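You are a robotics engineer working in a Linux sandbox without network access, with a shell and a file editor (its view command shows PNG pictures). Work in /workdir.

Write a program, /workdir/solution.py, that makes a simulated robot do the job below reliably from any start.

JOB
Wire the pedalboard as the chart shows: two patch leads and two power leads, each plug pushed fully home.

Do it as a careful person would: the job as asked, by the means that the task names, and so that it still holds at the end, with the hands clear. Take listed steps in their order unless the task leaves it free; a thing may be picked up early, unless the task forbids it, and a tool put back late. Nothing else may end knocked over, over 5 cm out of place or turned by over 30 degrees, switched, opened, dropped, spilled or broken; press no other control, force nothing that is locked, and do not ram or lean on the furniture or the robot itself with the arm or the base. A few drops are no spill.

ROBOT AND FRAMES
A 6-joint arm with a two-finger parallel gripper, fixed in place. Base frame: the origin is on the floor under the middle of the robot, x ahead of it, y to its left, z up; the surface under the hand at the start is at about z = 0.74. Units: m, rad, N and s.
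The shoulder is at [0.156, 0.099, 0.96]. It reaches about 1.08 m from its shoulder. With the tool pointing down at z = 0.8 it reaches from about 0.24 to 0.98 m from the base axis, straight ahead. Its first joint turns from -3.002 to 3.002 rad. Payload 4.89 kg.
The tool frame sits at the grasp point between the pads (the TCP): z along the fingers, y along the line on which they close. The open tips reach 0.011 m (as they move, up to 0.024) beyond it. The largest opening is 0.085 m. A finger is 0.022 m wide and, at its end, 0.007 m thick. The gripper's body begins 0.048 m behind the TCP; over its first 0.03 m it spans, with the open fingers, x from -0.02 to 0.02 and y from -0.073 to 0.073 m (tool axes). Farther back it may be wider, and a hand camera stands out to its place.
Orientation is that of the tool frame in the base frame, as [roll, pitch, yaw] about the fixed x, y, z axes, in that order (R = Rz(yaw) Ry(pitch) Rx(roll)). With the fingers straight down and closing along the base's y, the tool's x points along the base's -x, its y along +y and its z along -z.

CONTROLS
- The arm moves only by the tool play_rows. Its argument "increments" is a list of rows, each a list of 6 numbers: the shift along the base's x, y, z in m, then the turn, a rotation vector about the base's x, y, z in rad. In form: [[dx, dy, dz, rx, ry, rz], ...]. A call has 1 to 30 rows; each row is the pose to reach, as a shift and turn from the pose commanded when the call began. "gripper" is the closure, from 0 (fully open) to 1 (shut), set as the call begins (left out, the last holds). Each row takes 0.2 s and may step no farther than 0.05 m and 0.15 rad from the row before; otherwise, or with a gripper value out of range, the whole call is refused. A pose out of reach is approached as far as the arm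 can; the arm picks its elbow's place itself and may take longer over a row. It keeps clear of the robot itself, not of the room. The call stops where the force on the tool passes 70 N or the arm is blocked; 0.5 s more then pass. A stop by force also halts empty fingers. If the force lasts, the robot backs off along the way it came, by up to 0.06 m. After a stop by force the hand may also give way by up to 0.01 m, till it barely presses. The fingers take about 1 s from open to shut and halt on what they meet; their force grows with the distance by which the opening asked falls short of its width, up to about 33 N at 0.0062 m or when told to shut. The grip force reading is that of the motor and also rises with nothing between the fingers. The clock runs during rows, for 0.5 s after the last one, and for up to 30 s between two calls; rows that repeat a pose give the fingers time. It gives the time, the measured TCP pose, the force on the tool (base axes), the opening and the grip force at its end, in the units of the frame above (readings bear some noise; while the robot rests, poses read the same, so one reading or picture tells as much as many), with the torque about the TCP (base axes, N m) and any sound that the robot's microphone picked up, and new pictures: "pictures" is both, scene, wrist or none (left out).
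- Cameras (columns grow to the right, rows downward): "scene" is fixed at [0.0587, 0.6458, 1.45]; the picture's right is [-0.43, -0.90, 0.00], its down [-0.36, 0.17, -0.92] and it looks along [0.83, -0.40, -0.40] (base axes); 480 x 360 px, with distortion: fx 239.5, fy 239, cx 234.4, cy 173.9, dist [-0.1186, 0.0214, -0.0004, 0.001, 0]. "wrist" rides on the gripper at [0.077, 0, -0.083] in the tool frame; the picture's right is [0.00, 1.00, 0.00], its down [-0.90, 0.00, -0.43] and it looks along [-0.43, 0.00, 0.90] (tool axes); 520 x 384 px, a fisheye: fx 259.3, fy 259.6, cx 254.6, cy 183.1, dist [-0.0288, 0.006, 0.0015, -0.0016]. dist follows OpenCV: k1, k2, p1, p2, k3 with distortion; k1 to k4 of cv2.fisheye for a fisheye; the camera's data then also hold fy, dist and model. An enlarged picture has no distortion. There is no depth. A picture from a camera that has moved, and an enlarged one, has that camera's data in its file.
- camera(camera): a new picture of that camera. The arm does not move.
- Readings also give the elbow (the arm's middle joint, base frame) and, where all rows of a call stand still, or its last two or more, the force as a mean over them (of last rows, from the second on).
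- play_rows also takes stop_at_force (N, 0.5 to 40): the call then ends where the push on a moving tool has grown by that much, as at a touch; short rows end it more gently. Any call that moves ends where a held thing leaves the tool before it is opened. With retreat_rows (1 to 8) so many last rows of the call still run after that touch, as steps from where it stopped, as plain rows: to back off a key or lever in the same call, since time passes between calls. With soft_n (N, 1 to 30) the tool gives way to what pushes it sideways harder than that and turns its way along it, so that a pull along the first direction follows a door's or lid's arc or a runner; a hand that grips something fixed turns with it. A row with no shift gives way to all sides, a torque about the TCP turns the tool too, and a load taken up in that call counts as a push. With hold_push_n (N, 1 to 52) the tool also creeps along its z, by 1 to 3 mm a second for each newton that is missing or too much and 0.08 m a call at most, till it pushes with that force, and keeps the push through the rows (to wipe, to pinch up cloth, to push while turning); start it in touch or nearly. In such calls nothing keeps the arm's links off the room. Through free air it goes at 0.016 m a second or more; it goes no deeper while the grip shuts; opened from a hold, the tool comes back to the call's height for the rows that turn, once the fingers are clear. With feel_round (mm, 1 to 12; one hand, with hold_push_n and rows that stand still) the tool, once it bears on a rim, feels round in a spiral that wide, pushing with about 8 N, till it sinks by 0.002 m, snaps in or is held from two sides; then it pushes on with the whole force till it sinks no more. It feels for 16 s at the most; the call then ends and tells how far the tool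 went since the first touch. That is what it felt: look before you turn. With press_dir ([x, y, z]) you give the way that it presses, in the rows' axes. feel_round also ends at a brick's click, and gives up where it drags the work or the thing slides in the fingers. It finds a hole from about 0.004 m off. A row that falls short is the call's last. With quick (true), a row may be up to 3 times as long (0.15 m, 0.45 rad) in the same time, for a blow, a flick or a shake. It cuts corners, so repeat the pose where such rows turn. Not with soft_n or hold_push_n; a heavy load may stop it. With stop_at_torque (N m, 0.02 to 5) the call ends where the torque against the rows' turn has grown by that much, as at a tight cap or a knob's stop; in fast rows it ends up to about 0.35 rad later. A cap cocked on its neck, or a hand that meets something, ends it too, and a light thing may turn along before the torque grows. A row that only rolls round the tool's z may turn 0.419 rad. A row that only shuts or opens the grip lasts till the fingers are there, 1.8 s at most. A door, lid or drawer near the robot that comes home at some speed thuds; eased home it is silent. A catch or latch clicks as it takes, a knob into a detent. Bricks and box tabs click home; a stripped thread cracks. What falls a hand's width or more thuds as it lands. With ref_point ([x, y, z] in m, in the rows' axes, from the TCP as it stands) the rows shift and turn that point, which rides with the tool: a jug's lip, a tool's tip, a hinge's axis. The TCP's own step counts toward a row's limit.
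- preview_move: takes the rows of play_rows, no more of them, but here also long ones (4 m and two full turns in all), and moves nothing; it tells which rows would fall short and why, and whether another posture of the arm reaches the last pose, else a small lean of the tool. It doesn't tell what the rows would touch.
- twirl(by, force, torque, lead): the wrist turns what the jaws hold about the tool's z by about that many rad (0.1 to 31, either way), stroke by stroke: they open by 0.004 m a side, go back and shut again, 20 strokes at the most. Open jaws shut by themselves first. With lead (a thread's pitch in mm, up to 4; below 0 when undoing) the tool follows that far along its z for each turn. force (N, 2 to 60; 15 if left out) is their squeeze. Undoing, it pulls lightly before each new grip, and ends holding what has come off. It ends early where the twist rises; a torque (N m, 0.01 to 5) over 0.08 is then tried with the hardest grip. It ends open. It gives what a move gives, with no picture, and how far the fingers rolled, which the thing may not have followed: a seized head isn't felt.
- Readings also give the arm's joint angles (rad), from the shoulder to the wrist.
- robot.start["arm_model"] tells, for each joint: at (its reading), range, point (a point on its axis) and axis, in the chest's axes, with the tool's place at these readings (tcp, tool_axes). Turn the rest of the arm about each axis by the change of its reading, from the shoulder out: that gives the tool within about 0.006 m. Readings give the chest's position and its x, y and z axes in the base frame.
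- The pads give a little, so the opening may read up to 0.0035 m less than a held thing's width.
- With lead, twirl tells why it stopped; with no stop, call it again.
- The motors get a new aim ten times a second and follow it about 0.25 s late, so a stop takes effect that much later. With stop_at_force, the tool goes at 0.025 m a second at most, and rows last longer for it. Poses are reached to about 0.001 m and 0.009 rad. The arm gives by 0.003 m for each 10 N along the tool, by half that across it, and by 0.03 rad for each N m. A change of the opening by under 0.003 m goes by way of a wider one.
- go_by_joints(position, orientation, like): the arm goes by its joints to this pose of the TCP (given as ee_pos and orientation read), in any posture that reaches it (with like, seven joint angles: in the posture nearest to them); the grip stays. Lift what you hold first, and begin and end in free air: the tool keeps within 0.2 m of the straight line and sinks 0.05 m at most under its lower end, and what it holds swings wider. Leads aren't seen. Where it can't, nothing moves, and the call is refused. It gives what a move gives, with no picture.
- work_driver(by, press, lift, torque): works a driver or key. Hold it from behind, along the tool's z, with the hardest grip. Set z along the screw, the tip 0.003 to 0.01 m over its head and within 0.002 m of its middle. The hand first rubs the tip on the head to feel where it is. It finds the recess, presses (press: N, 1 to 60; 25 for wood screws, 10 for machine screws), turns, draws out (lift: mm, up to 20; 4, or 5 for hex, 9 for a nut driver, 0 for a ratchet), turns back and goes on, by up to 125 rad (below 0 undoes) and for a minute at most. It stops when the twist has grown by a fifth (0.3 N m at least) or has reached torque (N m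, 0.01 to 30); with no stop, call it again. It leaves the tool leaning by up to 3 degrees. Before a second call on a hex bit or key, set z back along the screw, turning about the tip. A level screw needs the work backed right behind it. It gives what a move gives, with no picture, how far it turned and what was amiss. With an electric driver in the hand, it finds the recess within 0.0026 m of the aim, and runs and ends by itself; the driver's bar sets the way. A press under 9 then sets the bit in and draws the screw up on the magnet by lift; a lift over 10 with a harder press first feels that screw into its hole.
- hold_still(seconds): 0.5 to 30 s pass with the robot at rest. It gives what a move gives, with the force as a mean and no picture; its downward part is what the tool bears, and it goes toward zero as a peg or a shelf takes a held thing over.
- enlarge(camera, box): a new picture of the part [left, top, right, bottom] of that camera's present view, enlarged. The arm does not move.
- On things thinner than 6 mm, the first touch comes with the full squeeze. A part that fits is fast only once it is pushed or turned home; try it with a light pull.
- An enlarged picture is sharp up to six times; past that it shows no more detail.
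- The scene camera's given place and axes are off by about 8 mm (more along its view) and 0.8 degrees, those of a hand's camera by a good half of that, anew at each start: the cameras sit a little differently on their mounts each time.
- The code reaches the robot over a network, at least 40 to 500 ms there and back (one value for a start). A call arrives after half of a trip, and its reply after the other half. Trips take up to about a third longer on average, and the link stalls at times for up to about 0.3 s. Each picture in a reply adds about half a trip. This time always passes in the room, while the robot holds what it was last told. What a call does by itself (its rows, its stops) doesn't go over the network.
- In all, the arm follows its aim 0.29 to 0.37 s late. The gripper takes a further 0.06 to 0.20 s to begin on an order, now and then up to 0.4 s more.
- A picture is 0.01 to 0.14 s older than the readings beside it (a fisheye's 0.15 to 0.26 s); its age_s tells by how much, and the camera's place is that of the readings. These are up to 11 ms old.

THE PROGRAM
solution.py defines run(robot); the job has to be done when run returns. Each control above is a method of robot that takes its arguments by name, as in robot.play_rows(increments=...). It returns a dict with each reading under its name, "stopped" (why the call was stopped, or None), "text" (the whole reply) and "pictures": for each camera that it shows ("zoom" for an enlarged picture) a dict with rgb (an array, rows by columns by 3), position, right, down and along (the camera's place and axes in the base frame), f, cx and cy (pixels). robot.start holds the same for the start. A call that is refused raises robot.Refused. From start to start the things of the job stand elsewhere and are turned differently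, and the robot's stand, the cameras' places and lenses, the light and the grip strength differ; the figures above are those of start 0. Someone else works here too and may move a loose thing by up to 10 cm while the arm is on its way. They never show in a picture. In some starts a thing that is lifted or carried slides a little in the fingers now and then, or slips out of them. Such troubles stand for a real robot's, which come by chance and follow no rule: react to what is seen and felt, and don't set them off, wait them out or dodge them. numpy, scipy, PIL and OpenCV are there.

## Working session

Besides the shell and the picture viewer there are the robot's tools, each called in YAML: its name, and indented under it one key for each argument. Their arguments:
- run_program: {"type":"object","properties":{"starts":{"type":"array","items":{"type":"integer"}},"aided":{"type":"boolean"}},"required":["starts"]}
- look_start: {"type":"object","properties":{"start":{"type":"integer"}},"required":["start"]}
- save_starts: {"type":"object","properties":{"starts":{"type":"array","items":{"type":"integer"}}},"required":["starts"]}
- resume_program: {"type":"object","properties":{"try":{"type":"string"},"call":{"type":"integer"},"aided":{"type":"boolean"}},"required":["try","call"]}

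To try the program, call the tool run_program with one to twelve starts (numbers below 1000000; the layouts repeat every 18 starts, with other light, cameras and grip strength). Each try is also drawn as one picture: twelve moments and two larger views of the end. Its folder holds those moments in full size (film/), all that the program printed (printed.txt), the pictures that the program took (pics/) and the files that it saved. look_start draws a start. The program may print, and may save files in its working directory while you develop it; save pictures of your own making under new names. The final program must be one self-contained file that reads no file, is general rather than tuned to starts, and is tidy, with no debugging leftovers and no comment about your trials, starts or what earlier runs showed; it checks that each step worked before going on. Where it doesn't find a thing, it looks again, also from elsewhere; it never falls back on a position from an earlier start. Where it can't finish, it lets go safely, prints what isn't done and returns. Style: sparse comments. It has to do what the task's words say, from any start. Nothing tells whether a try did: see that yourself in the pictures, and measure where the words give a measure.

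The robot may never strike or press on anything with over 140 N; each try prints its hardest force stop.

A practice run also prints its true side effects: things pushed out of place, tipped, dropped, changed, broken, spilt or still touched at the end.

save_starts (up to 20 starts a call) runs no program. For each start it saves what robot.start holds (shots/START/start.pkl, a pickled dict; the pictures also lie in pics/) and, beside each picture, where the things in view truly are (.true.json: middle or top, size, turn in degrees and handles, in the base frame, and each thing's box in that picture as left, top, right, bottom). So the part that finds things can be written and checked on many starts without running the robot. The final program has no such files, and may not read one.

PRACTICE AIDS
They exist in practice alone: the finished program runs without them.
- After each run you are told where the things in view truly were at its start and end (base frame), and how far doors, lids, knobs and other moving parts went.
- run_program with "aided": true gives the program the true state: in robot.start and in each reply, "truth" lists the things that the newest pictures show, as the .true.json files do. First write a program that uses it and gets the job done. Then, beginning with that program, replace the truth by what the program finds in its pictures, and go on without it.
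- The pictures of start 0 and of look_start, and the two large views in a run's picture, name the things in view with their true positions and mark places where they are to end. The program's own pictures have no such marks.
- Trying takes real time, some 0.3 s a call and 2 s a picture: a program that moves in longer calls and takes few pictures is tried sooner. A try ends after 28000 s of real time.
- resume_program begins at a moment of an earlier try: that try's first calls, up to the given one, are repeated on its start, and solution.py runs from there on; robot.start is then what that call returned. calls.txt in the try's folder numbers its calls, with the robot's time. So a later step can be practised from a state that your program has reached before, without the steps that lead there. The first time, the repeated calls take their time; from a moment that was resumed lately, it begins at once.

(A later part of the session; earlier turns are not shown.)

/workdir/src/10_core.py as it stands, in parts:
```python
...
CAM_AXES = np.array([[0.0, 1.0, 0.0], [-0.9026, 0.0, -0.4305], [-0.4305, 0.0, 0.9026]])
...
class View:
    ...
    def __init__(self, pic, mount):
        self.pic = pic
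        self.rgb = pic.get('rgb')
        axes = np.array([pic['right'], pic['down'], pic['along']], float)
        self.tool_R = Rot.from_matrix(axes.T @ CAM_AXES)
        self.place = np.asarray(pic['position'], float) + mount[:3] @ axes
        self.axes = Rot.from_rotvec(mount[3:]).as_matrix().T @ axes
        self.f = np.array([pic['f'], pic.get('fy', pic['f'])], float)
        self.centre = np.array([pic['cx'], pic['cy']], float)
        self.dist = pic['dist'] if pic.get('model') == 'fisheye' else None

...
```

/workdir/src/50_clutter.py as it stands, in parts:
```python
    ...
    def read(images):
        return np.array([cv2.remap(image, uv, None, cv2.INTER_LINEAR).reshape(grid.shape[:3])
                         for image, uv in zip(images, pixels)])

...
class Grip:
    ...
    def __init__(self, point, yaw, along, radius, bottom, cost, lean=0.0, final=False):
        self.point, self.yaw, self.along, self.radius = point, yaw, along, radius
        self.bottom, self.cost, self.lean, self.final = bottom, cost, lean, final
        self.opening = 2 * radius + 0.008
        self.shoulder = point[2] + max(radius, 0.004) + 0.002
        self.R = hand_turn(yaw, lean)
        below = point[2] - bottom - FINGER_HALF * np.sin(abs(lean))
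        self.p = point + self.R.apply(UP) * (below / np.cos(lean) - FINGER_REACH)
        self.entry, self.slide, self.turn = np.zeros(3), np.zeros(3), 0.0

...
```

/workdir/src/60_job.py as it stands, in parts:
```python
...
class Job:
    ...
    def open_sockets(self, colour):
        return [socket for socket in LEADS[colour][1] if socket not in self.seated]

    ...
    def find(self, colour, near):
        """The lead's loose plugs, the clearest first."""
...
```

```bash
cd /workdir && cat src/60_job.py
```

```text
# Views for the survey: the pedal, the hand's yaw and lean in degrees, and the camera's distance.
SURVEY = (('chorus', 0, 30, 0.22), ('fuzz', -30, 35, 0.2), ('chorus', 35, 15, 0.19),
          ('supply', -35, 40, 0.28), ('delay', 30, 35, 0.2), ('delay', -10, 10, 0.27))


class Job:
    def __init__(self, robot):
        self.arm = Arm(robot)
        self.mishaps = Trouble, robot.Refused
        self.board = None
        self.seated = {}
        self.short = {}
        self.pushes = {}
        self.snapped = {}
        self.lift_offs = {}
        self.phantoms = []
        self.random = np.random.default_rng(1)

    def give_way(self):
        """Slacken a cable that pulls at the fingers, since it would cling to the pads and drag the board."""
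        arm = self.arm
        for _ in range(5):
            pull = arm.force * [1, 1, 0]
            if np.linalg.norm(pull) < 1.2:
                return
            arm.shift(0.006 * pull / np.linalg.norm(pull), step=0.003, stop_at_force=6, hold=3, free=False)

    def rise(self):
        arm = self.arm
        for _ in range(12):
            if arm.aim_p[2] > CLEAR_Z - 0.005:
                return
            arm.shift(min(0.034, CLEAR_Z - arm.aim_p[2]) * UP, stop_at_force=3, hold=3, free=False)
            self.give_way()
        raise Trouble('the hand is caught')

    def travel(self, p, R, **options):
        """With an empty hand: up to a height that clears everything, over, and down."""
        arm, poses = self.arm, []
        self.rise()
        if abs((R * arm.aim_R.inv()).as_rotvec()[2]) > 2.4:
            poses.append((arm.aim_p, hand_turn(0, 0.2)))
        if p[2] < CLEAR_Z - 0.005:
            poses.append((np.r_[p[:2], CLEAR_Z], R))
        if not arm.move(*poses, (p, R), **options):
            raise Trouble('the arm was stopped on its way')

    def look_down(self, target, offset, radius):
        """A picture of the target from that offset (inward, left, up), with the fingers out of the way."""
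        board = self.board
        place = target + np.dot(offset, [board.inward, board.left, UP])
        while True:
            ahead, aside = (target - place) @ board.inward, (target - place) @ board.left
            lean = max(0, np.arctan2(ahead, np.hypot(aside, offset[2])) - 8 * DEG)
            R = Rot.from_rotvec(np.arctan2(aside, offset[2]) * board.inward) * hand_turn(board.yaw, lean)
            p = place - R.apply(CAM_PLACE)
            if in_reach(p, R):
                break
            place[:2] *= 0.99
        self.travel(p, R, hold=3)
        return Sight(self.arm.zoom(target, radius))

    def spot(self, height=TABLE_Z + SOCKET_HEIGHT):
        for x, y, yaw in ((0.68, 0, 0), (0.6, 0.15, 0.25), (0.6, -0.15, -0.25), (0.52, 0, 0)):
            self.travel(np.array([x, y, TABLE_Z + 0.32]), hand_turn(yaw, 28 * DEG), hold=2)
            board = spot_board(self.arm.look(), height)
            if board:
                return board
        raise Trouble('the pedalboard was not found')

    def survey(self):
        """Find the board, and from views of its sockets the camera's true place on the hand."""
        arm = self.arm
        for _ in range(3):
            board, sightings, miss = self.spot(), [], np.inf
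            for pedal, yaw, lean, distance in SURVEY:
                target = board.at(pedal_middle(pedal))
                self.travel(*arm.facing(target, board.yaw + yaw * DEG, lean * DEG, distance))
                arm.rest()
                view = arm.zoom(target, 0.06 if sightings else 0.075)
                pixels = board.rings(view, pedal, 0.012 if len(sightings) > 1 else 0.03)
                if pixels:
                    sightings.append((view.pic, pedal, pixels))
                    board, arm.mount, miss = fit_board(board, sightings, np.zeros(6), True)
            if len(sightings) >= 5 and miss < 0.35 * MM:
                self.board = board
                return
            arm.mount = np.zeros(6)
        raise Trouble('the sockets could not be measured')

    def locate(self):
        """Measure the board's place again, since it is loose. The hand stays where it sees all sockets."""
        arm, board = self.arm, self.board
        for slack, lean in ((0.008, 29), (0.03, 29), (0.03, 22), (0.03, 36)):
            self.travel(*arm.facing(board.at(0, 0.05, 0.035), board.yaw, lean * DEG, 0.31))
            arm.rest()
            sightings = []
            for pedal in ('fuzz', 'delay', 'chorus', 'supply'):
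                labels = [label for label in PEDALS[pedal] if (pedal, label) not in self.seated]
                if labels and len(sightings) < 2:
                    view = arm.zoom(board.at(pedal_middle(pedal)), 0.047 + slack)
                    pixels = board.rings(view, pedal, slack, labels)
                    sightings += [(view.pic, pedal, pixels)] if pixels else []
            if len(sightings) == 2:
                board, _, miss = fit_board(board, sightings, arm.mount, False)
                if miss < 1.5 * MM:
                    self.board = board
                    return
            board = self.spot(self.board.middle[2])
        raise Trouble('the pedalboard was lost from sight')

    def open_sockets(self, colour):
        return [socket for socket in LEADS[colour][1] if socket not in self.seated]

    def is_seated(self, plug, view):
        """Whether what was seen is merely a seated plug in the line of sight."""
        ray = (plug.middle - view.place) / np.linalg.norm(plug.middle - view.place)
        return any(np.linalg.norm(np.cross(Plug.seated(colour, self.board, socket).middle - view.place, ray)) < 0.011
                   for socket, colour in self.seated.items())

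    def find(self, colour, near):
        """The lead's loose plugs, the clearest first."""
        board, wanted, found = self.board, len(self.open_sockets(colour)), []
        stations = sorted((0.24, 0, -0.24), key=lambda left: abs(left - near))
        stations = [(left, 0, 0.06) for left in stations] + [
            (left, side, 0.13) for side in (0.13, -0.13) for left in stations]
        for i, (left, side, back) in enumerate(stations):
            sight = self.look_down(board.at(left, -0.13, -0.036), (-back, side, 0.32), 0.165)
            for plug in spot_plugs(sight, colour, board.table):
                offset = plug.middle - board.middle
                aside, behind = abs(offset @ board.left), offset @ board.inward > 0
                plug.score -= 0.3 * (aside > 0.42) + 0.6 * (aside < 0.26 and behind)
                phantom = any(np.linalg.norm(plug.middle - p) < 0.02 for p in self.phantoms)
                if not phantom and not self.is_seated(plug, sight.view):
                    found.append(plug)
            found.sort(key=lambda plug: -plug.score)
            found = [plug for j, plug in enumerate(found)
                     if all(np.linalg.norm(plug.middle - other.middle) > 0.6 * plug.kind.length for other in found[:j])]
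            clear = [plug for plug in found if plug.score > 1.05]
            if len(clear) >= wanted or (clear and i >= 5):
                return clear[:wanted]
        return found[:1]

    def choose(self, colour, plugs, failures):
        """The plug to take first and its socket, so that the lead does not cross itself. Failing that, the other."""
        board, sockets = self.board, self.open_sockets(colour)
        if len(sockets) == 1:
            return plugs[0], sockets[0]
        beside = lambda point: (point - board.socket(*sockets[0]) / 2 - board.socket(*sockets[1]) / 2) @ board.left
        if len(plugs) == 1:
            return plugs[0], sockets[int(beside(plugs[0].middle) < 0)]
        plugs = sorted(plugs, key=lambda plug: -beside(plug.middle))
        offset = beside((plugs[0].middle + plugs[1].middle) / 2)
        other = failures % 4 > 1 and (failures > 4 or abs(offset) < beside(board.socket(*sockets[0])))
        first = int((offset > 0) != other)
        return plugs[first], sockets[first]

    def study(self, guess, failures):
        """Look at the plug from three sides, and after failures from somewhat other ones."""
        offsets = np.array([(-0.02, 0.11, 0.22), (-0.16, 0, 0.2), (-0.02, -0.11, 0.22)])
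        if failures > 1:
            offsets[:, :2] += self.random.uniform(-0.03, 0.03, (3, 2))
        if (self.arm.p - guess.middle) @ self.board.left < 0:
            offsets = offsets[::-1]
        sights = [self.look_down(guess.middle, offset, 0.115) for offset in offsets]
        plug = measure_plug(guess, sights, self.board.table)
        if plug is None or all(self.is_seated(plug, sight.view) for sight in sights):
            self.phantoms.append(guess.middle)
            raise Trouble(f'a {guess.colour} plug was not where it seemed to be')
        return Clutter(plug, sights, self.board, self.seated)

    def take(self, plug, grip):
        """Close the fingers on the lead, and return the plug's pose in the hand."""
        arm, level = self.arm, lambda z: (z - grip.bottom) * UP
        hover = grip.p + grip.entry + level(self.board.table + 0.055)
        self.travel(hover, grip.R, hold=3, gripper=closure(grip.opening))
        if grip.along < plug.kind.length:
            sight = Sight(arm.zoom(plug.middle, 0.045))
            seen = fit_plug(plug, [sight], [1.5 * MM, 1.5 * MM, 0, 0.03, 0])
            if np.linalg.norm(seen.middle - plug.middle) > 0.004 or mean_likeness([sight], seen) < 0.2:
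                raise Trouble(f'the {plug.colour} plug has moved')
            grip.p, plug = grip.p + seen.middle - plug.middle, seen
        path = [(grip.p + grip.entry + level(grip.shoulder), grip.R), (grip.p + level(grip.shoulder), grip.R)]
        if arm.move(*path, step=0.005, stop_at_force=7, hold=1):
            arm.move((grip.p, grip.R), step=0.003, stop_at_force=4, hold=1, free=False)
        if arm.p[2] - grip.p[2] > 2.5 * MM or np.linalg.norm(arm.p - grip.p) > 0.004:
            raise Trouble(f'something was in the way of the {plug.colour} plug')
        arm.grip(0)
        if not (-2 if grip.final else -3) * MM < arm.width - 2 * grip.radius < 2.2 * MM:
            arm.grip(grip.opening)
            raise Trouble(f'the {plug.colour} plug was not caught cleanly')
        return Plug(plug.colour, plug.seen_from(arm.p, arm.R).middle * [1, 0, 1],
                    grip.R.inv() * Rot.from_euler('ZY', [grip.yaw, -plug.pitch]))

    def slide(self, grip):
        """Slide the held lead out from under whatever is over it."""
        swing, start = Rot.from_euler('z', grip.turn), grip.p + 0.006 * UP
        end = grip.point + swing.apply(start - grip.point) + grip.entry + grip.slide
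        return self.arm.move((start, grip.R), (start + grip.entry, grip.R), (end, swing * grip.R),
                             step=0.005, stop_at_force=3.5)

    def put_down(self, opening):
        arm = self.arm
        arm.rest()
        self.give_way()
        lowest = self.board.table + 1.2 * MM + np.max(-arm.aim_R.apply(hand_points(0)[:21])[:, 2])
        arm.move((np.r_[arm.aim_p[:2], lowest], arm.aim_R), step=0.004, stop_at_force=3, free=False)
        arm.grip(opening)

    def carry(self, p, R):
        """Take the held plug out from the board, over the other leads and to that pose."""
        arm, board = self.arm, self.board
        high = board.table + 0.082

        def outside(point):
            return np.r_[(point - max(0, (point - board.middle) @ board.inward + 0.065) * board.inward)[:2], high]

        return arm.move((np.r_[arm.aim_p[:2], high], arm.aim_R), (outside(arm.aim_p), arm.aim_R),
                        (outside(p), R), (p, R), step=0.04, stop_at_force=5)

    def put_back(self, held, socket):
        """Lay a plug that would not go in down where it was lifted."""
        if self.arm.width > held.kind.half:
            self.carry(*self.lift_offs[socket])
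            self.put_down(2 * held.kind.half + 0.008)

    def line_up(self, held, socket):
        """Bring the plug before its socket and look at both. Returns the socket's place and the plug's hold."""
        arm, board, kind = self.arm, self.board, held.kind
        R, mouth = Rot.from_euler('z', board.yaw) * held.turn.inv(), board.socket(*socket)
        # A camera that sits off the hand's middle sees the socket between the fingers only from a little aside.
        tip = mouth - 0.013 * board.inward + R.apply([0, 0.4 * arm.mount[0], 0])
        if not self.carry(tip - R.apply(held.at(0)), R) or arm.width < kind.half:
            raise Trouble(f'the {held.colour} plug was held back or slipped out')
        arm.move((arm.aim_p, R), hold=3)
        plug = held.carried(arm.p, arm.R)
        view = arm.zoom(plug.at(kind.length / 2 - 0.006), kind.length / 2 + 0.01)
        ring, quality = board.ring(view, mouth, socket[1], 0.005)
        off = np.linalg.norm(ring - mouth)
        if quality < (0.35 if off < 1.2 * MM else 0.55):
            raise Trouble(f'the socket {socket} was not seen before the plug')
        if is_draped(view, plug):
            raise Trouble(f'a cable lay over the {held.colour} plug')
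        mouth += (ring - mouth) * (1 if off > 2 * MM else 0.5)
        return mouth, held.nudged(slippage(view, plug))

    def push(self, held, mouth, most):
        """Push in small steps till the force reaches `most`. Returns how deep the plug's tip is."""
        arm, inward, pin = self.arm, self.board.inward, held.kind.pin
        depth = lambda: (held.carried(arm.p, arm.R).at(0) - mouth) @ inward
        R = Rot.from_euler('z', self.board.yaw) * held.turn.inv()
        start = mouth - R.apply(held.at(0))
        goals = np.r_[-0.003, 0.0025, np.arange(0.006, pin - 0.003, 0.007), pin + np.arange(0, 0.0085, 0.0012)]
        for goal in goals[goals > depth() + 0.5 * MM]:
            arm.move((start + goal * inward, R), step=0.004, hold=2, free=False)
            force = -arm.force @ inward
            if force > (most if depth() > 0.004 else 10) or depth() > pin + 0.004:
                break
            aside = arm.force + force * inward
            if np.linalg.norm(aside) > 2:
                start += np.clip(0.15 * MM * aside, -MM, MM)
        return depth()

    def press(self, held, socket, mouth, most, least):
        """Push the held plug in and let go, which also frees one that binds. Short of `least`, draw it out."""
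        arm, inward = self.arm, self.board.inward
        snaps = arm.snaps
        depth = self.push(held, mouth, most)
        self.snapped[socket] |= arm.snaps > snaps
        if depth < least and arm.snaps == snaps:
            arm.shift(-(depth + 0.016) * inward, step=0.003, free=False)
            raise Trouble(f'the {held.colour} plug would not go into {socket}')
        arm.shift(-0.0015 * inward, free=False)
        arm.grip(2 * held.kind.half + 0.006)
        self.seated[socket] = held.colour

    def plug_in(self, held, socket):
        self.lift_offs[socket] = self.arm.aim_p, self.arm.aim_R
        self.pushes[socket], self.snapped[socket] = 0, False
        try:
            mouth, held = self.line_up(held, socket)
            self.press(held, socket, mouth, held.kind.force, 0.55 * held.kind.pin)
        except Trouble:
            self.put_back(held, socket)
            raise

    def gap(self, socket):
        """How far a plug stands out from its home, as seen after `locate`; None if it is not in the socket."""
        plug = Plug.seated(self.seated[socket], self.board, socket)
        view = self.arm.zoom(plug.middle, 0.045)
        sight, outs = Sight(view), np.arange(0, plug.kind.pin + MM, MM)
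        scores = likeness(sight, plug.colour, plug.middle - outs[:, None] * plug.axis, plug.turn)
        if scores.max() < 0.2:
            return None
        out = outs[scores.argmax()] if scores.max() > scores[0] + 0.25 else 0.0
        return out - np.median(edge_shifts(view, plug.nudged([-out, 0, 0, 0, 0])))

    def press_again(self, socket, gap, last):
        """Take hold of a plug that stands out and push it on. The `last` time it is drawn out instead."""
        arm, colour = self.arm, self.seated[socket]
        plug = Plug.seated(colour, self.board, socket).nudged([-gap, 0, 0, 0, 0])
        kind, grip = plug.kind, Grip.for_plugging(plug, plug.kind.holds[0], 12 * DEG)
        self.travel(grip.p + 0.025 * UP, grip.R, hold=2, gripper=closure(2 * kind.half + 0.006))
        if not arm.move((grip.p, grip.R), step=0.004, stop_at_force=5, hold=1):
            return
        arm.grip(0)
        held = plug.seen_from(arm.p, arm.R)
        del self.seated[socket]
        self.pushes[socket] += 1
        try:
            self.press(held, socket, self.board.socket(*socket), kind.force + 5, np.inf if last else kind.pin - 0.002)
        except Trouble:
            self.put_back(held, socket)
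            raise

    def make_sure(self, socket):
        """A plug is home if it has snapped in and shows no gap. Otherwise push it again."""
        for again in range(3):
            gap = self.gap(socket)
            if gap is None:
                raise Trouble(f'the {self.seated.pop(socket)} plug is not in {socket}')
            if self.pushes[socket] < 2:
                self.short[socket] = gap > 0.6 * MM or not self.snapped[socket]
            else:
                self.short[socket] = gap > 1.3 * MM
            if not self.short[socket]:
                return
            self.press_again(socket, gap, last=again == 2)
            self.locate()

    def attempt(self, colour, failures):
        """One step on: either a plug goes into its socket or it is moved to where it can be taken."""
        sockets = self.open_sockets(colour)
        plugs = self.find(colour, np.mean([PEDALS[pedal][label] for pedal, label in LEADS[colour][1]]) * MM)
        if not plugs:
            self.phantoms = []
            raise Trouble(f'no loose {colour} plug was found')
        guess, socket = self.choose(colour, plugs, failures)
        clutter = self.study(guess, failures)
        grip = clutter.plan(lambda: self.random.uniform(0, 1.5 * failures))
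        if grip is None:
            raise Trouble(f'the {colour} plug cannot be reached')
        held = self.take(clutter.plug, grip)
        if self.slide(grip) and grip.final:
            self.plug_in(held, socket)
        else:
            self.put_down(grip.opening)
        self.locate()
        if socket in self.seated:
            self.make_sure(socket)

    def recover(self, trouble):
        print('Trying again:', trouble)
        if self.arm.closure > 0.95:
            self.arm.grip(self.arm.width + 0.008)
        self.locate()

    def wire(self, colour):
        failures = 0
        while self.open_sockets(colour) and failures < 9:
            before = len(self.seated)
            try:
                self.attempt(colour, failures)
            except self.mishaps as trouble:
                self.recover(trouble)
            failures = 0 if len(self.seated) > before else failures + 1

    def inspect(self):
        self.locate()
        for socket in list(self.seated):
            try:
                self.make_sure(socket)
            except self.mishaps as trouble:
                self.recover(trouble)

    def missing(self):
        return [f'{colour} into {" ".join(socket)}' for colour, (_, sockets) in LEADS.items() for socket in sockets
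                if socket not in self.seated or self.short.get(socket, True)]

    def leave(self):
        arm = self.arm
        if arm.closure > 0.95:
            self.put_down(arm.width + 0.008)
        self.travel(np.array([0.6, 0.0, TABLE_Z + 0.3]), hand_turn(0, 20 * DEG))


def run(robot):
    job = Job(robot)
    try:
        job.survey()
        for _ in range(3):
            for colour in LEADS:
                job.wire(colour)
            job.inspect()
            if not job.missing():
                break
    except job.mishaps as trouble:
        print('Giving up:', trouble)
    try:
        job.leave()
    except job.mishaps as trouble:
        print('The hand may not be clear:', trouble)
    print('Not done: ' + ', '.join(job.missing()) if job.missing() else 'All eight plugs are home.')
```

```bash
cd /workdir && cat src/dev_wrap.py src/dev.py && grep -n "tool_R\|\.lean" src/[1-9]0_*.py src/dev*.py
python3 - <<'E'
import re
def sub(f,a,b):
    s=open(f).read(); assert s.count(a)==1,(f,a); open(f,'w').write(s.replace(a,b))
sub('src/10_core.py',"        self.tool_R = Rot.from_matrix(axes.T @ CAM_AXES)\n","")
sub('src/50_clutter.py',"self.bottom, self.cost, self.lean, self.final = bottom, cost, lean, final","self.bottom, self.cost, self.final = bottom, cost, final")
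sub('src/60_job.py',"        sockets = self.open_sockets(colour)\n        plugs = self.find(","        plugs = self.find(")
E
./build.sh final; python3 -m pyflakes solution.py 2>&1 | head
```

```text
_run = run
def _hook(cls, name, after=None, tag=True):
    f = getattr(cls, name)
    def g(self, *a, **k):
        old = SPY.tag
        if tag: SPY.tag = name
        try: r = f(self, *a, **k)
        except Trouble as t:
            if not getattr(t, 'said', 0): SPY.say('!! TROUBLE', name, t, f'#{SPY.n}'); t.said = 1
            raise
        finally: SPY.tag = old
        if after: after(self, r, *a, **k)
        return r
    setattr(cls, name, g)
mm = lambda v: np.round(np.asarray(v, float) * 1e3, 1).tolist()
dg = lambda v: round(float(np.degrees(v)), 1)
def _pl(p, b): return f"{p.colour}(l{(p.middle - b.middle) @ b.left * 1e3:.0f} d{(b.middle - p.middle) @ b.inward * 1e3:.0f} z{(p.middle[2] - b.table) * 1e3:.1f} yaw{dg(p.yaw - b.yaw):.0f} pit{dg(p.pitch):.0f} s{getattr(p, 'score', 0):.1f})"
def _tr(p):
    T = [t for t in SPY.truth or [] if t['name'].startswith(p.colour) and 'plug' in t['name']]
    if not T: return ''
    c = p.at(p.kind.length / 2); t = min(T, key=lambda t: np.linalg.norm(c - t['centre']))
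    return f"err{mm(p.turn.inv().apply(c - t['centre']))} {dg(wrap(p.yaw - np.radians(t['yaw'] + 90)))} tilt{t['tilt']}"
def _survey(j, r):
    SPY.extra.append(('mount', j.arm.mount, j.board.middle, j.board.yaw)); SPY.say('BOARD', j.board.middle.round(4), dg(j.board.yaw), mm(j.arm.mount)); SPY.b0 = j.board
def _study(j, c, g, f):
    SPY.extra.append(('study', SPY.npic - 3, g.colour, g.middle, g.yaw, j.board.middle, j.board.yaw, dict(j.seated), j.arm.mount))
    SPY.say('STUDY', f'pic{SPY.npic - 3}', _pl(c.plug, j.board), _tr(c.plug), 'like', round(mean_likeness(c.sights, c.plug), 2), 'trace', len(c.cable), 'balls', len(c.balls))
def _plan(c, g, d):
    if g:
        loc = lambda v: np.round(Rot.from_euler('z', -g.yaw).apply(v)[:2] * 1e3).tolist()
        SPY.say('PLAN', 'FINAL' if g.final else 'TOW', f'along{g.along * 1e3:.0f} lean{dg(g.lean):.0f} bottom{(g.bottom - c.board.table) * 1e3:.1f} entry{loc(g.entry)} slide{loc(g.slide)} turn{dg(g.turn):.0f} cost{g.cost:.1f}')
        SPY.brief.append(c.plug.colour[0] + ('' if g.final else 'T') + ('e' if g.entry.any() else '') + ('s' if g.final and g.slide.any() else ''))
def _push(j, d, held, mouth, most):
    L = []
    for e in SPY.log[::-1]:
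        if e['tag'] != 'push': break
        q = held.carried(np.array(e['ee_pos']), Rot.from_euler('xyz', e['orientation'])).at(0) - mouth; F = np.array(e.get('mean force', e['force']))
        L.append(f"{q @ j.board.inward * 1e3:.1f}:{-F @ j.board.inward:.1f}")
        if len(L) == 1: side = round(F @ j.board.left, 1), round(F[2], 1)
    SPY.say('PUSH', *L[::-1], 'side', *side)
def _line(j, r, held, socket):
    SPY.extra.append(('pre', SPY.npic - 1, held.colour, held.middle, held.turn.as_quat(), j.arm.p, j.arm.R.as_quat()))
    SPY.say('LINEUP', f'pic{SPY.npic - 1}', socket, 'ring', mm(r[0] - j.board.socket(*socket)), 'slip', mm(held.turn.inv().apply(r[1].middle - held.middle)[::2]), dg((held.turn.inv() * r[1].turn).as_rotvec()[1] * -1), _tr(held.carried(j.arm.p, j.arm.R)), 'w', j.arm.width)
_hook(Job, 'survey', _survey); _hook(Job, 'study', _study); _hook(Clutter, 'plan', _plan); _hook(Job, 'push', _push); _hook(Job, 'line_up', _line)
_hook(Job, 'find', lambda j, r, *a: SPY.say('FIND', f'pic{SPY.npic - 1}', *[_pl(p, j.board) for p in r]))
_hook(Job, 'locate', lambda j, r: SPY.say('locate', mm(j.board.middle - SPY.b0.middle), dg(j.board.yaw - SPY.b0.yaw)))
_hook(Job, 'gap', lambda j, r, s: SPY.say('GAP', f'pic{SPY.npic - 1}', s, r if r is None else mm(r)))
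_hook(Job, 'take', lambda j, r, *a: SPY.say('TAKE', j.arm.width))
_hook(Job, 'slide', lambda j, r, *a: r or SPY.say('!! slide stopped'))
for _n in ('attempt', 'put_back', 'put_down', 'press', 'make_sure', 'leave', 'carry'): _hook(Job, _n)
def run(robot):
    global SPY
    SPY = Spy(robot); SPY.brief = []
    try: _run(SPY)
    except TimeoutError: print('CAP')
    finally: SPY.save(); print(*SPY.brief)


import pickle, time
class Spy:
    def __init__(s, robot):
        s._r = robot; s.start = robot.start; s.Refused = robot.Refused; s.log = []; s.tag = ''; s.n = 0
        s.truth = robot.start.get('truth'); s.txt = open('trace.txt', 'w'); s.extra = []; s.npic = 0
    def __getattr__(s, name):
        f = getattr(s._r, name)
        def call(**kw):
            r = f(**kw); s.n += 1
            if r.get('t', 0) > 1500: raise TimeoutError
            if r.get('truth'): s.truth = r['truth']
            e = {k: v for k, v in r.items() if k not in ('pictures', 'text')}
            e['pictures'] = {c: {k: v for k, v in p.items() if k != 'rgb'} for c, p in r.get('pictures', {}).items()}
            s.npic += len(e['pictures'])
            e.update(call=name, n=s.n, tag=s.tag, kw=kw, where=[f.function for f in __import__('inspect').stack(0)[1:6]]); s.log.append(e)
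            o = {k: v for k, v in kw.items() if k != 'increments'}
            if 'ee_pos' in r:
                snd = [l for l in r['text'].split('\n') if any(w in l for w in ('sound', 'click', 'thud', 'heard'))]
                s.say(f"  #{s.n} {name[:4]}{len(kw.get('increments', []))} {e['where'][1:3]} {o or ''} t{r['t']} p{r['ee_pos']} F{r.get('mean force', r['force'])} w{r['grip_width']} {r['stopped'] or ''} {snd or ''}")
            else: s.say(f"  #{s.n} {name} pic{s.npic - 1} {e['where'][1:3]}")
            return r
        return call
    def say(s, *a):
        print(*a, file=s.txt, flush=True)
    def save(s): pickle.dump(dict(log=s.log, extra=s.extra), open('log.pkl', 'wb'))
src/10_core.py:50:        self.tool_R = Rot.from_matrix(axes.T @ CAM_AXES)
src/50_clutter.py:119:        self.bottom, self.cost, self.lean, self.final = bottom, cost, lean, final
src/dev_wrap.py:32:        SPY.say('PLAN', 'FINAL' if g.final else 'TOW', f'along{g.along * 1e3:.0f} lean{dg(g.lean):.0f} bottom{(g.bottom - c.board.table) * 1e3:.1f} entry{loc(g.entry)} slide{loc(g.slide)} turn{dg(g.turn):.0f} cost{g.cost:.1f}')
1229 solution.py
python3.13: No module named pyflakes
```

```bash
cd /workdir && sed -i 's/ lean{dg(g.lean):.0f}//' src/dev_wrap.py && md5sum solution.py && cp solution.py keep/final_candidate_1.py
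```

```text
afd8b8a3e8f92b245cd08220ca3124a3  solution.py
```

run_program:
  starts: [108,109,110,111,112,113,114,115,116]

```text
start 108: the program ran to its end; ended at 730 s after 395 calls; force stops 0; side effects: none; picture: runs/017_start108/film.png
truly, at the start (base frame, m): yellow patch lead middle [0.708, 0.332, 0.744]; yellow patch plug middle [0.805, 0.388, 0.747], turned -81.0 degrees; yellow patch plug middle [0.818, 0.309, 0.747], turned -81.0 degrees; white power lead middle [0.645, 0.098, 0.743]; white power plug middle [0.698, 0.19, 0.746], turned -52.0 degrees; white power plug middle [0.747, 0.127, 0.746], turned -52.0 degrees; orange patch lead middle [0.578, -0.04, 0.744]; orange patch plug middle [0.662, 0.035, 0.747], turned -69.0 degrees; orange patch plug middle [0.69, -0.04, 0.747], turned -69.0 degrees; purple power lead middle [0.626, -0.197, 0.743]; purple power plug middle [0.727, -0.164, 0.746], turned -94.0 degrees; purple power plug middle [0.721, -0.243, 0.746], turned -94.0 degrees; tailpiece stud middle [0.68, -0.458, 0.756], turned -90.0 degrees; parts board middle [0.75, -0.43, 0.751], turned -90.0 degrees; bridge middle [0.815, -0.405, 0.769], turned -90.0 degrees
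truly, at the end (base frame, m): yellow patch lead middle [0.699, 0.14, 0.766]; yellow patch plug middle [0.802, 0.173, 0.781], turned -91.0 degrees; yellow patch plug middle [0.802, 0.117, 0.781], turned -91.0 degrees; white power lead middle [0.698, 0.046, 0.766]; white power plug middle [0.795, 0.086, 0.781], turned -91.0 degrees; white power plug middle [0.794, -0.009, 0.781], turned -90.0 degrees; orange patch lead middle [0.703, -0.028, 0.765]; orange patch plug middle [0.801, 0.055, 0.781], turned -90.0 degrees; orange patch plug middle [0.799, -0.113, 0.781], turned -91.0 degrees; purple power lead middle [0.697, -0.094, 0.763]; purple power plug middle [0.794, -0.049, 0.781], turned -90.0 degrees; purple power plug middle [0.793, -0.144, 0.781], turned -91.0 degrees; pedalboard middle [0.876, 0.029, 0.781], turned -91.0 degrees
All eight plugs are home.

start 109: the program ran to its end; ended at 634 s after 323 calls; force stops 0; side effects: none; picture: runs/017_start109/film.png
truly, at the start (base frame, m): yellow patch lead middle [0.699, 0.218, 0.744]; yellow patch plug middle [0.809, 0.241, 0.747], turned -99.0 degrees; yellow patch plug middle [0.797, 0.162, 0.747], turned -99.0 degrees; white power lead middle [0.728, 0.025, 0.743]; white power plug middle [0.816, 0.086, 0.746], turned -77.0 degrees; white power plug middle [0.833, 0.008, 0.746], turned -77.0 degrees; orange patch lead middle [0.696, -0.101, 0.744]; orange patch plug middle [0.799, -0.056, 0.747], turned -87.0 degrees; orange patch plug middle [0.803, -0.135, 0.747], turned -87.0 degrees; purple power lead middle [0.692, -0.249, 0.743]; purple power plug middle [0.777, -0.185, 0.746], turned -75.0 degrees; purple power plug middle [0.798, -0.262, 0.746], turned -75.0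 degrees
truly, at the end (base frame, m): yellow patch lead middle [0.795, 0.058, 0.769]; yellow patch plug middle [0.898, 0.092, 0.781], turned -90.0 degrees; yellow patch plug middle [0.899, 0.035, 0.781], turned -89.0 degrees; white power lead middle [0.797, -0.035, 0.767]; white power plug middle [0.893, 0.005, 0.781], turned -90.0 degrees; white power plug middle [0.893, -0.09, 0.781], turned -90.0 degrees; orange patch lead middle [0.802, -0.111, 0.767]; orange patch plug middle [0.899, -0.027, 0.781], turned -89.0 degrees; orange patch plug middle [0.9, -0.194, 0.781], turned -90.0 degrees; purple power lead middle [0.797, -0.177, 0.765]; purple power plug middle [0.893, -0.13, 0.781], turned -90.0 degrees; purple power plug middle [0.894, -0.226, 0.781], turned -90.0 degrees
All eight plugs are home.

start 110: the program ran to its end; ended at 673 s after 377 calls; force stops 0; side effects: none; picture: runs/017_start110/film.png
truly, at the start (base frame, m): yellow patch lead middle [0.654, 0.13, 0.743]; yellow patch plug middle [0.755, 0.18, 0.747], turned -85.0 degrees; yellow patch plug middle [0.762, 0.1, 0.747], turned -85.0 degrees; white power lead middle [0.757, 0.047, 0.743]; white power plug middle [0.861, 0.085, 0.746], turned -98.0 degrees; orange patch lead middle [0.736, -0.12, 0.744]; orange patch plug middle [0.837, -0.071, 0.747], turned -85.0 degrees; orange patch plug middle [0.844, -0.15, 0.747], turned -85.0 degrees; purple power lead middle [0.727, -0.362, 0.743]; purple power plug middle [0.801, -0.285, 0.746], turned -66.0 degrees; purple power plug middle [0.833, -0.358, 0.746], turned -66.0 degrees
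truly, at the end (base frame, m): yellow patch lead middle [0.8, 0.021, 0.767]; yellow patch plug middle [0.902, 0.061, 0.781], turned -87.0 degrees; yellow patch plug middle [0.904, 0.005, 0.781], turned -87.0 degrees; white power lead middle [0.806, -0.086, 0.764]; white power plug middle [0.9, -0.027, 0.781], turned -87.0 degrees; white power plug middle [0.904, -0.122, 0.781], turned -87.0 degrees; orange patch lead middle [0.814, -0.146, 0.766]; orange patch plug middle [0.907, -0.058, 0.781], turned -87.0 degrees; orange patch plug middle [0.915, -0.225, 0.781], turned -88.0 degrees; purple power lead middle [0.812, -0.212, 0.765]; purple power plug middle [0.906, -0.162, 0.781], turned -87.0 degrees; purple power plug middle [0.91, -0.257, 0.781], turned -87.0 degrees
All eight plugs are home.

start 111: the program ran to its end; ended at 616 s after 365 calls; force stops 0; side effects: none; picture: runs/017_start111/film.png
truly, at the start (base frame, m): yellow patch lead middle [0.638, 0.118, 0.745]; yellow patch plug middle [0.715, 0.199, 0.747], turned -63.0 degrees; yellow patch plug middle [0.751, 0.13, 0.747], turned -65.0 degrees; white power lead middle [0.646, 0.045, 0.743]; white power plug middle [0.752, 0.06, 0.746], turned -99.0 degrees; white power plug middle [0.732, -0.015, 0.746], turned -106.0 degrees; orange patch lead middle [0.627, -0.055, 0.744]; orange patch plug middle [0.737, -0.095, 0.747], turned -127.0 degrees; orange patch plug middle [0.686, -0.141, 0.747], turned -122.0 degrees; purple power lead middle [0.622, -0.271, 0.743]; purple power plug middle [0.724, -0.241, 0.746], turned -96.0 degrees; purple power plug middle [0.715, -0.321, 0.746], turned -96.0 degrees; yellow scrap tray middle [0.67, 0.48, 0.755], turned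 -90.0 degrees
truly, at the end (base frame, m): yellow patch lead middle [0.703, 0.031, 0.77]; yellow patch plug middle [0.806, 0.066, 0.781], turned -89.0 degrees; yellow patch plug middle [0.807, 0.01, 0.781], turned -88.0 degrees; white power lead middle [0.707, -0.062, 0.767]; white power plug middle [0.801, -0.021, 0.781], turned -89.0 degrees; white power plug middle [0.804, -0.116, 0.781], turned -89.0 degrees; orange patch lead middle [0.713, -0.138, 0.766]; orange patch plug middle [0.809, -0.052, 0.781], turned -88.0 degrees; orange patch plug middle [0.813, -0.219, 0.781], turned -89.0 degrees; purple power lead middle [0.71, -0.205, 0.765]; purple power plug middle [0.805, -0.156, 0.781], turned -88.0 degrees; purple power plug middle [0.807, -0.251, 0.781], turned -88.0 degrees; pedalboard middle [0.885, -0.075, 0.781], turned -89.0 degrees
All eight plugs are home.

start 112: the program ran to its end; ended at 673 s after 346 calls; force stops 0; side effects: none; picture: runs/017_start112/film.png
truly, at the start (base frame, m): yellow patch lead middle [0.715, 0.301, 0.744]; yellow patch plug middle [0.821, 0.337, 0.747], turned -92.0 degrees; yellow patch plug middle [0.818, 0.257, 0.747], turned -92.0 degrees; white power lead middle [0.701, 0.167, 0.743]; white power plug middle [0.798, 0.124, 0.746], turned -92.0 degrees; orange patch lead middle [0.728, 0.017, 0.744]; orange patch plug middle [0.825, 0.075, 0.747], turned -80.0 degrees; orange patch plug middle [0.839, -0.003, 0.747], turned -80.0 degrees; purple power lead middle [0.747, -0.116, 0.743]; purple power plug middle [0.83, -0.048, 0.746], turned -73.0 degrees; purple power plug middle [0.853, -0.125, 0.746], turned -73.0 degrees
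truly, at the end (base frame, m): yellow patch lead middle [0.798, 0.174, 0.77]; yellow patch plug middle [0.902, 0.206, 0.781], turned -91.0 degrees; yellow patch plug middle [0.902, 0.15, 0.781], turned -90.0 degrees; white power lead middle [0.799, 0.083, 0.768]; white power plug middle [0.895, 0.119, 0.781], turned -91.0 degrees; white power plug middle [0.894, 0.024, 0.781], turned -91.0 degrees; orange patch lead middle [0.803, 0.005, 0.768]; orange patch plug middle [0.901, 0.088, 0.781], turned -90.0 degrees; orange patch plug middle [0.9, -0.08, 0.781], turned -91.0 degrees; purple power lead middle [0.798, -0.062, 0.762]; purple power plug middle [0.894, -0.016, 0.781], turned -90.0 degrees; purple power plug middle [0.893, -0.111, 0.781], turned -90.0 degrees
All eight plugs are home.

start 113: the program ran to its end; ended at 706 s after 341 calls; force stops 0; side effects: none; picture: runs/017_start113/film.png
truly, at the start (base frame, m): yellow patch lead middle [0.66, 0.119, 0.743]; yellow patch plug middle [0.754, 0.181, 0.747], turned -77.0 degrees; yellow patch plug middle [0.772, 0.103, 0.747], turned -77.0 degrees; white power lead middle [0.74, 0.074, 0.742]; white power plug middle [0.846, 0.117, 0.746], turned -122.0 degrees; white power plug middle [0.803, 0.049, 0.746], turned -122.0 degrees; orange patch lead middle [0.702, -0.184, 0.745]; orange patch plug middle [0.79, -0.116, 0.747], turned -73.0 degrees; orange patch plug middle [0.815, -0.191, 0.747], turned -74.0 degrees; purple power lead middle [0.715, -0.278, 0.743]; purple power plug middle [0.821, -0.263, 0.746], turned -104.0 degrees; purple power plug middle [0.801, -0.34, 0.746], turned -104.0 degrees
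truly, at the end (base frame, m): yellow patch lead middle [0.81, 0.016, 0.767]; yellow patch plug middle [0.907, 0.069, 0.781], turned -91.0 degrees; yellow patch plug middle [0.906, 0.013, 0.781], turned -91.0 degrees; white power lead middle [0.811, -0.033, 0.77]; white power plug middle [0.899, -0.017, 0.781], turned -92.0 degrees; white power plug middle [0.897, -0.112, 0.781], turned -92.0 degrees; orange patch lead middle [0.807, -0.129, 0.765]; orange patch plug middle [0.905, -0.049, 0.781], turned -91.0 degrees; orange patch plug middle [0.902, -0.216, 0.781], turned -92.0 degrees; purple power lead middle [0.8, -0.196, 0.763]; purple power plug middle [0.897, -0.152, 0.781], turned -91.0 degrees; purple power plug middle [0.895, -0.247, 0.781], turned -91.0 degrees
All eight plugs are home.

start 114: the program ran to its end; ended at 793 s after 438 calls; force stops 0; side effects: none; picture: runs/017_start114/film.png
truly, at the start (base frame, m): yellow patch lead middle [0.618, 0.262, 0.744]; yellow patch plug middle [0.73, 0.257, 0.747], turned -113.0 degrees; yellow patch plug middle [0.699, 0.184, 0.747], turned -113.0 degrees; white power lead middle [0.66, 0.023, 0.743]; orange patch lead middle [0.607, -0.019, 0.745]; orange patch plug middle [0.712, -0.058, 0.747], turned -89.0 degrees; purple power lead middle [0.577, -0.185, 0.743]; purple power plug middle [0.669, -0.131, 0.746], turned -82.0 degrees; purple power plug middle [0.68, -0.21, 0.746], turned -82.0 degrees; yellow scrap tray middle [0.67, 0.48, 0.755], turned -90.0 degrees
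truly, at the end (base frame, m): yellow patch lead middle [0.715, 0.057, 0.769]; yellow patch plug middle [0.82, 0.085, 0.781], turned -93.0 degrees; yellow patch plug middle [0.817, 0.029, 0.781], turned -93.0 degrees; white power lead middle [0.713, -0.035, 0.766]; white power plug middle [0.81, -0.002, 0.781], turned -93.0 degrees; white power plug middle [0.805, -0.097, 0.781], turned -93.0 degrees; orange patch lead middle [0.714, -0.119, 0.764]; orange patch plug middle [0.814, -0.033, 0.781], turned -93.0 degrees; orange patch plug middle [0.806, -0.201, 0.781], turned -93.0 degrees; purple power lead middle [0.705, -0.18, 0.764]; purple power plug middle [0.803, -0.137, 0.781], turned -93.0 degrees; purple power plug middle [0.799, -0.232, 0.781], turned -93.0 degrees; pedalboard middle [0.889, -0.062, 0.781], turned -93.0 degrees
All eight plugs are home.

start 115: the program ran to its end; ended at 702 s after 373 calls; force stops 0; side effects: none; picture: runs/017_start115/film.png
truly, at the start (base frame, m): yellow patch lead middle [0.735, 0.138, 0.745]; yellow patch plug middle [0.847, 0.151, 0.747], turned -104.0 degrees; white power lead middle [0.737, 0.075, 0.743]; orange patch lead middle [0.696, -0.028, 0.744]; orange patch plug middle [0.806, -0.046, 0.747], turned -120.0 degrees; orange patch plug middle [0.766, -0.116, 0.747], turned -120.0 degrees; purple power lead middle [0.763, -0.167, 0.745]; purple power plug middle [0.852, -0.1, 0.746], turned -83.0 degrees; purple power plug middle [0.862, -0.179, 0.746], turned -83.0 degrees
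truly, at the end (base frame, m): yellow patch lead middle [0.799, 0.126, 0.766]; yellow patch plug middle [0.899, 0.169, 0.781], turned -89.0 degrees; yellow patch plug middle [0.9, 0.113, 0.781], turned -89.0 degrees; white power lead middle [0.8, 0.035, 0.761]; white power plug middle [0.894, 0.082, 0.781], turned -89.0 degrees; white power plug middle [0.896, -0.013, 0.781], turned -89.0 degrees; orange patch lead middle [0.804, -0.034, 0.771]; orange patch plug middle [0.901, 0.051, 0.781], turned -89.0 degrees; orange patch plug middle [0.903, -0.116, 0.781], turned -89.0 degrees; purple power lead middle [0.802, -0.114, 0.764]; purple power plug middle [0.896, -0.053, 0.781], turned -89.0 degrees; purple power plug middle [0.898, -0.148, 0.781], turned -89.0 degrees
Trying again: something was in the way of the orange plug
All eight plugs are home.

start 116: the program ran to its end; ended at 724 s after 360 calls; force stops 0; side effects: none; picture: runs/017_start116/film.png
truly, at the start (base frame, m): yellow patch lead middle [0.572, 0.284, 0.745]; yellow patch plug middle [0.66, 0.354, 0.747], turned -73.0 degrees; yellow patch plug middle [0.684, 0.277, 0.747], turned -73.0 degrees; white power lead middle [0.631, 0.221, 0.743]; white power plug middle [0.737, 0.227, 0.746], turned -110.0 degrees; white power plug middle [0.712, 0.151, 0.746], turned -109.0 degrees; orange patch lead middle [0.604, 0.076, 0.744]; orange patch plug middle [0.716, 0.082, 0.747], turned -108.0 degrees; orange patch plug middle [0.692, 0.006, 0.747], turned -108.0 degrees; purple power lead middle [0.647, -0.085, 0.743]; purple power plug middle [0.744, -0.042, 0.746], turned -88.0 degrees; purple power plug middle [0.747, -0.122, 0.746], turned -88.0 degrees
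truly, at the end (base frame, m): yellow patch lead middle [0.688, 0.199, 0.77]; yellow patch plug middle [0.79, 0.237, 0.781], turned -88.0 degrees; yellow patch plug middle [0.792, 0.18, 0.781], turned -88.0 degrees; white power lead middle [0.693, 0.108, 0.767]; white power plug middle [0.787, 0.149, 0.781], turned -88.0 degrees; white power plug middle [0.79, 0.054, 0.781], turned -88.0 degrees; orange patch lead middle [0.701, 0.03, 0.766]; orange patch plug middle [0.794, 0.118, 0.781], turned -88.0 degrees; orange patch plug middle [0.8, -0.049, 0.781], turned -88.0 degrees; purple power lead middle [0.698, -0.035, 0.761]; purple power plug middle [0.792, 0.014, 0.781], turned -88.0 degrees; purple power plug middle [0.795, -0.08, 0.781], turned -88.0 degrees; pedalboard middle [0.871, 0.096, 0.781], turned -88.0 degrees
All eight plugs are home.
```

View /workdir/runs/017_start115/film.png

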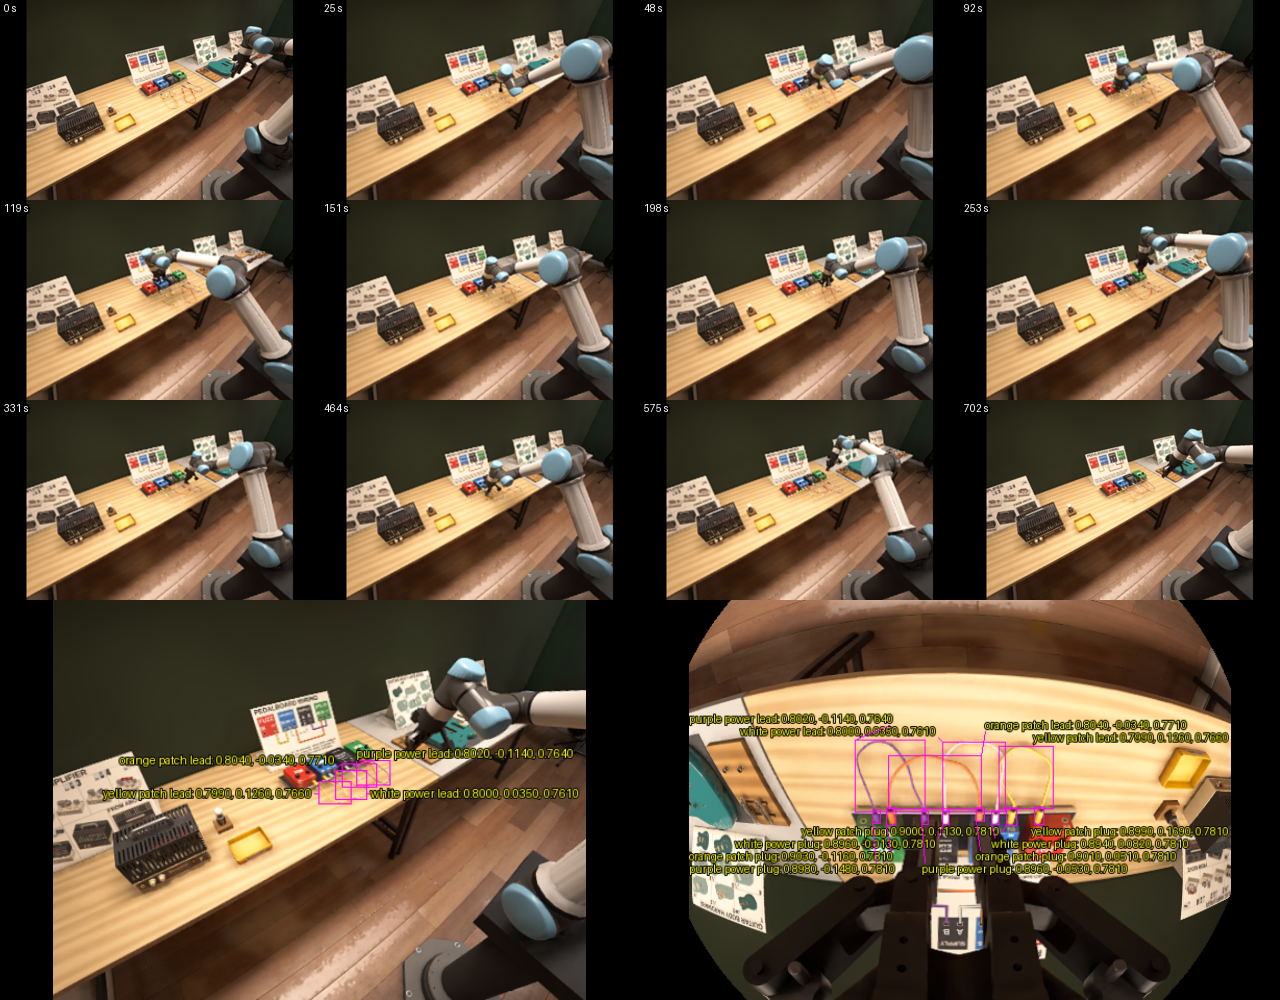

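```bash
cd /workdir && ls runs/017_start115 runs/017_start115/film && ls runs/017_start115/pics | tail -20 && cp -r runs/017_* keep/ && tail -5 runs/017_start115/calls.txt
```

```text
runs/017_start115:
calls.txt
film
film.png
pics
printed.txt
solution.py

runs/017_start115/film:
00_0s.png
01_25s.png
02_48s.png
03_92s.png
04_119s.png
05_151s.png
06_198s.png
07_253s.png
08_331s.png
09_464s.png
10_575s.png
11_702s.png
410_zoom.json
410_zoom.png
411_zoom.json
411_zoom.png
412_zoom.json
412_zoom.png
413_zoom.json
413_zoom.png
414_zoom.json
414_zoom.png
415_zoom.json
415_zoom.png
416_zoom.json
416_zoom.png
417_zoom.json
417_zoom.png
418_zoom.json
418_zoom.png
419_zoom.json
419_zoom.png
369 698.0 s enlarge
370 698.5 s enlarge
371 698.9 s enlarge
372 699.4 s enlarge
373 701.7 s play_rows
```

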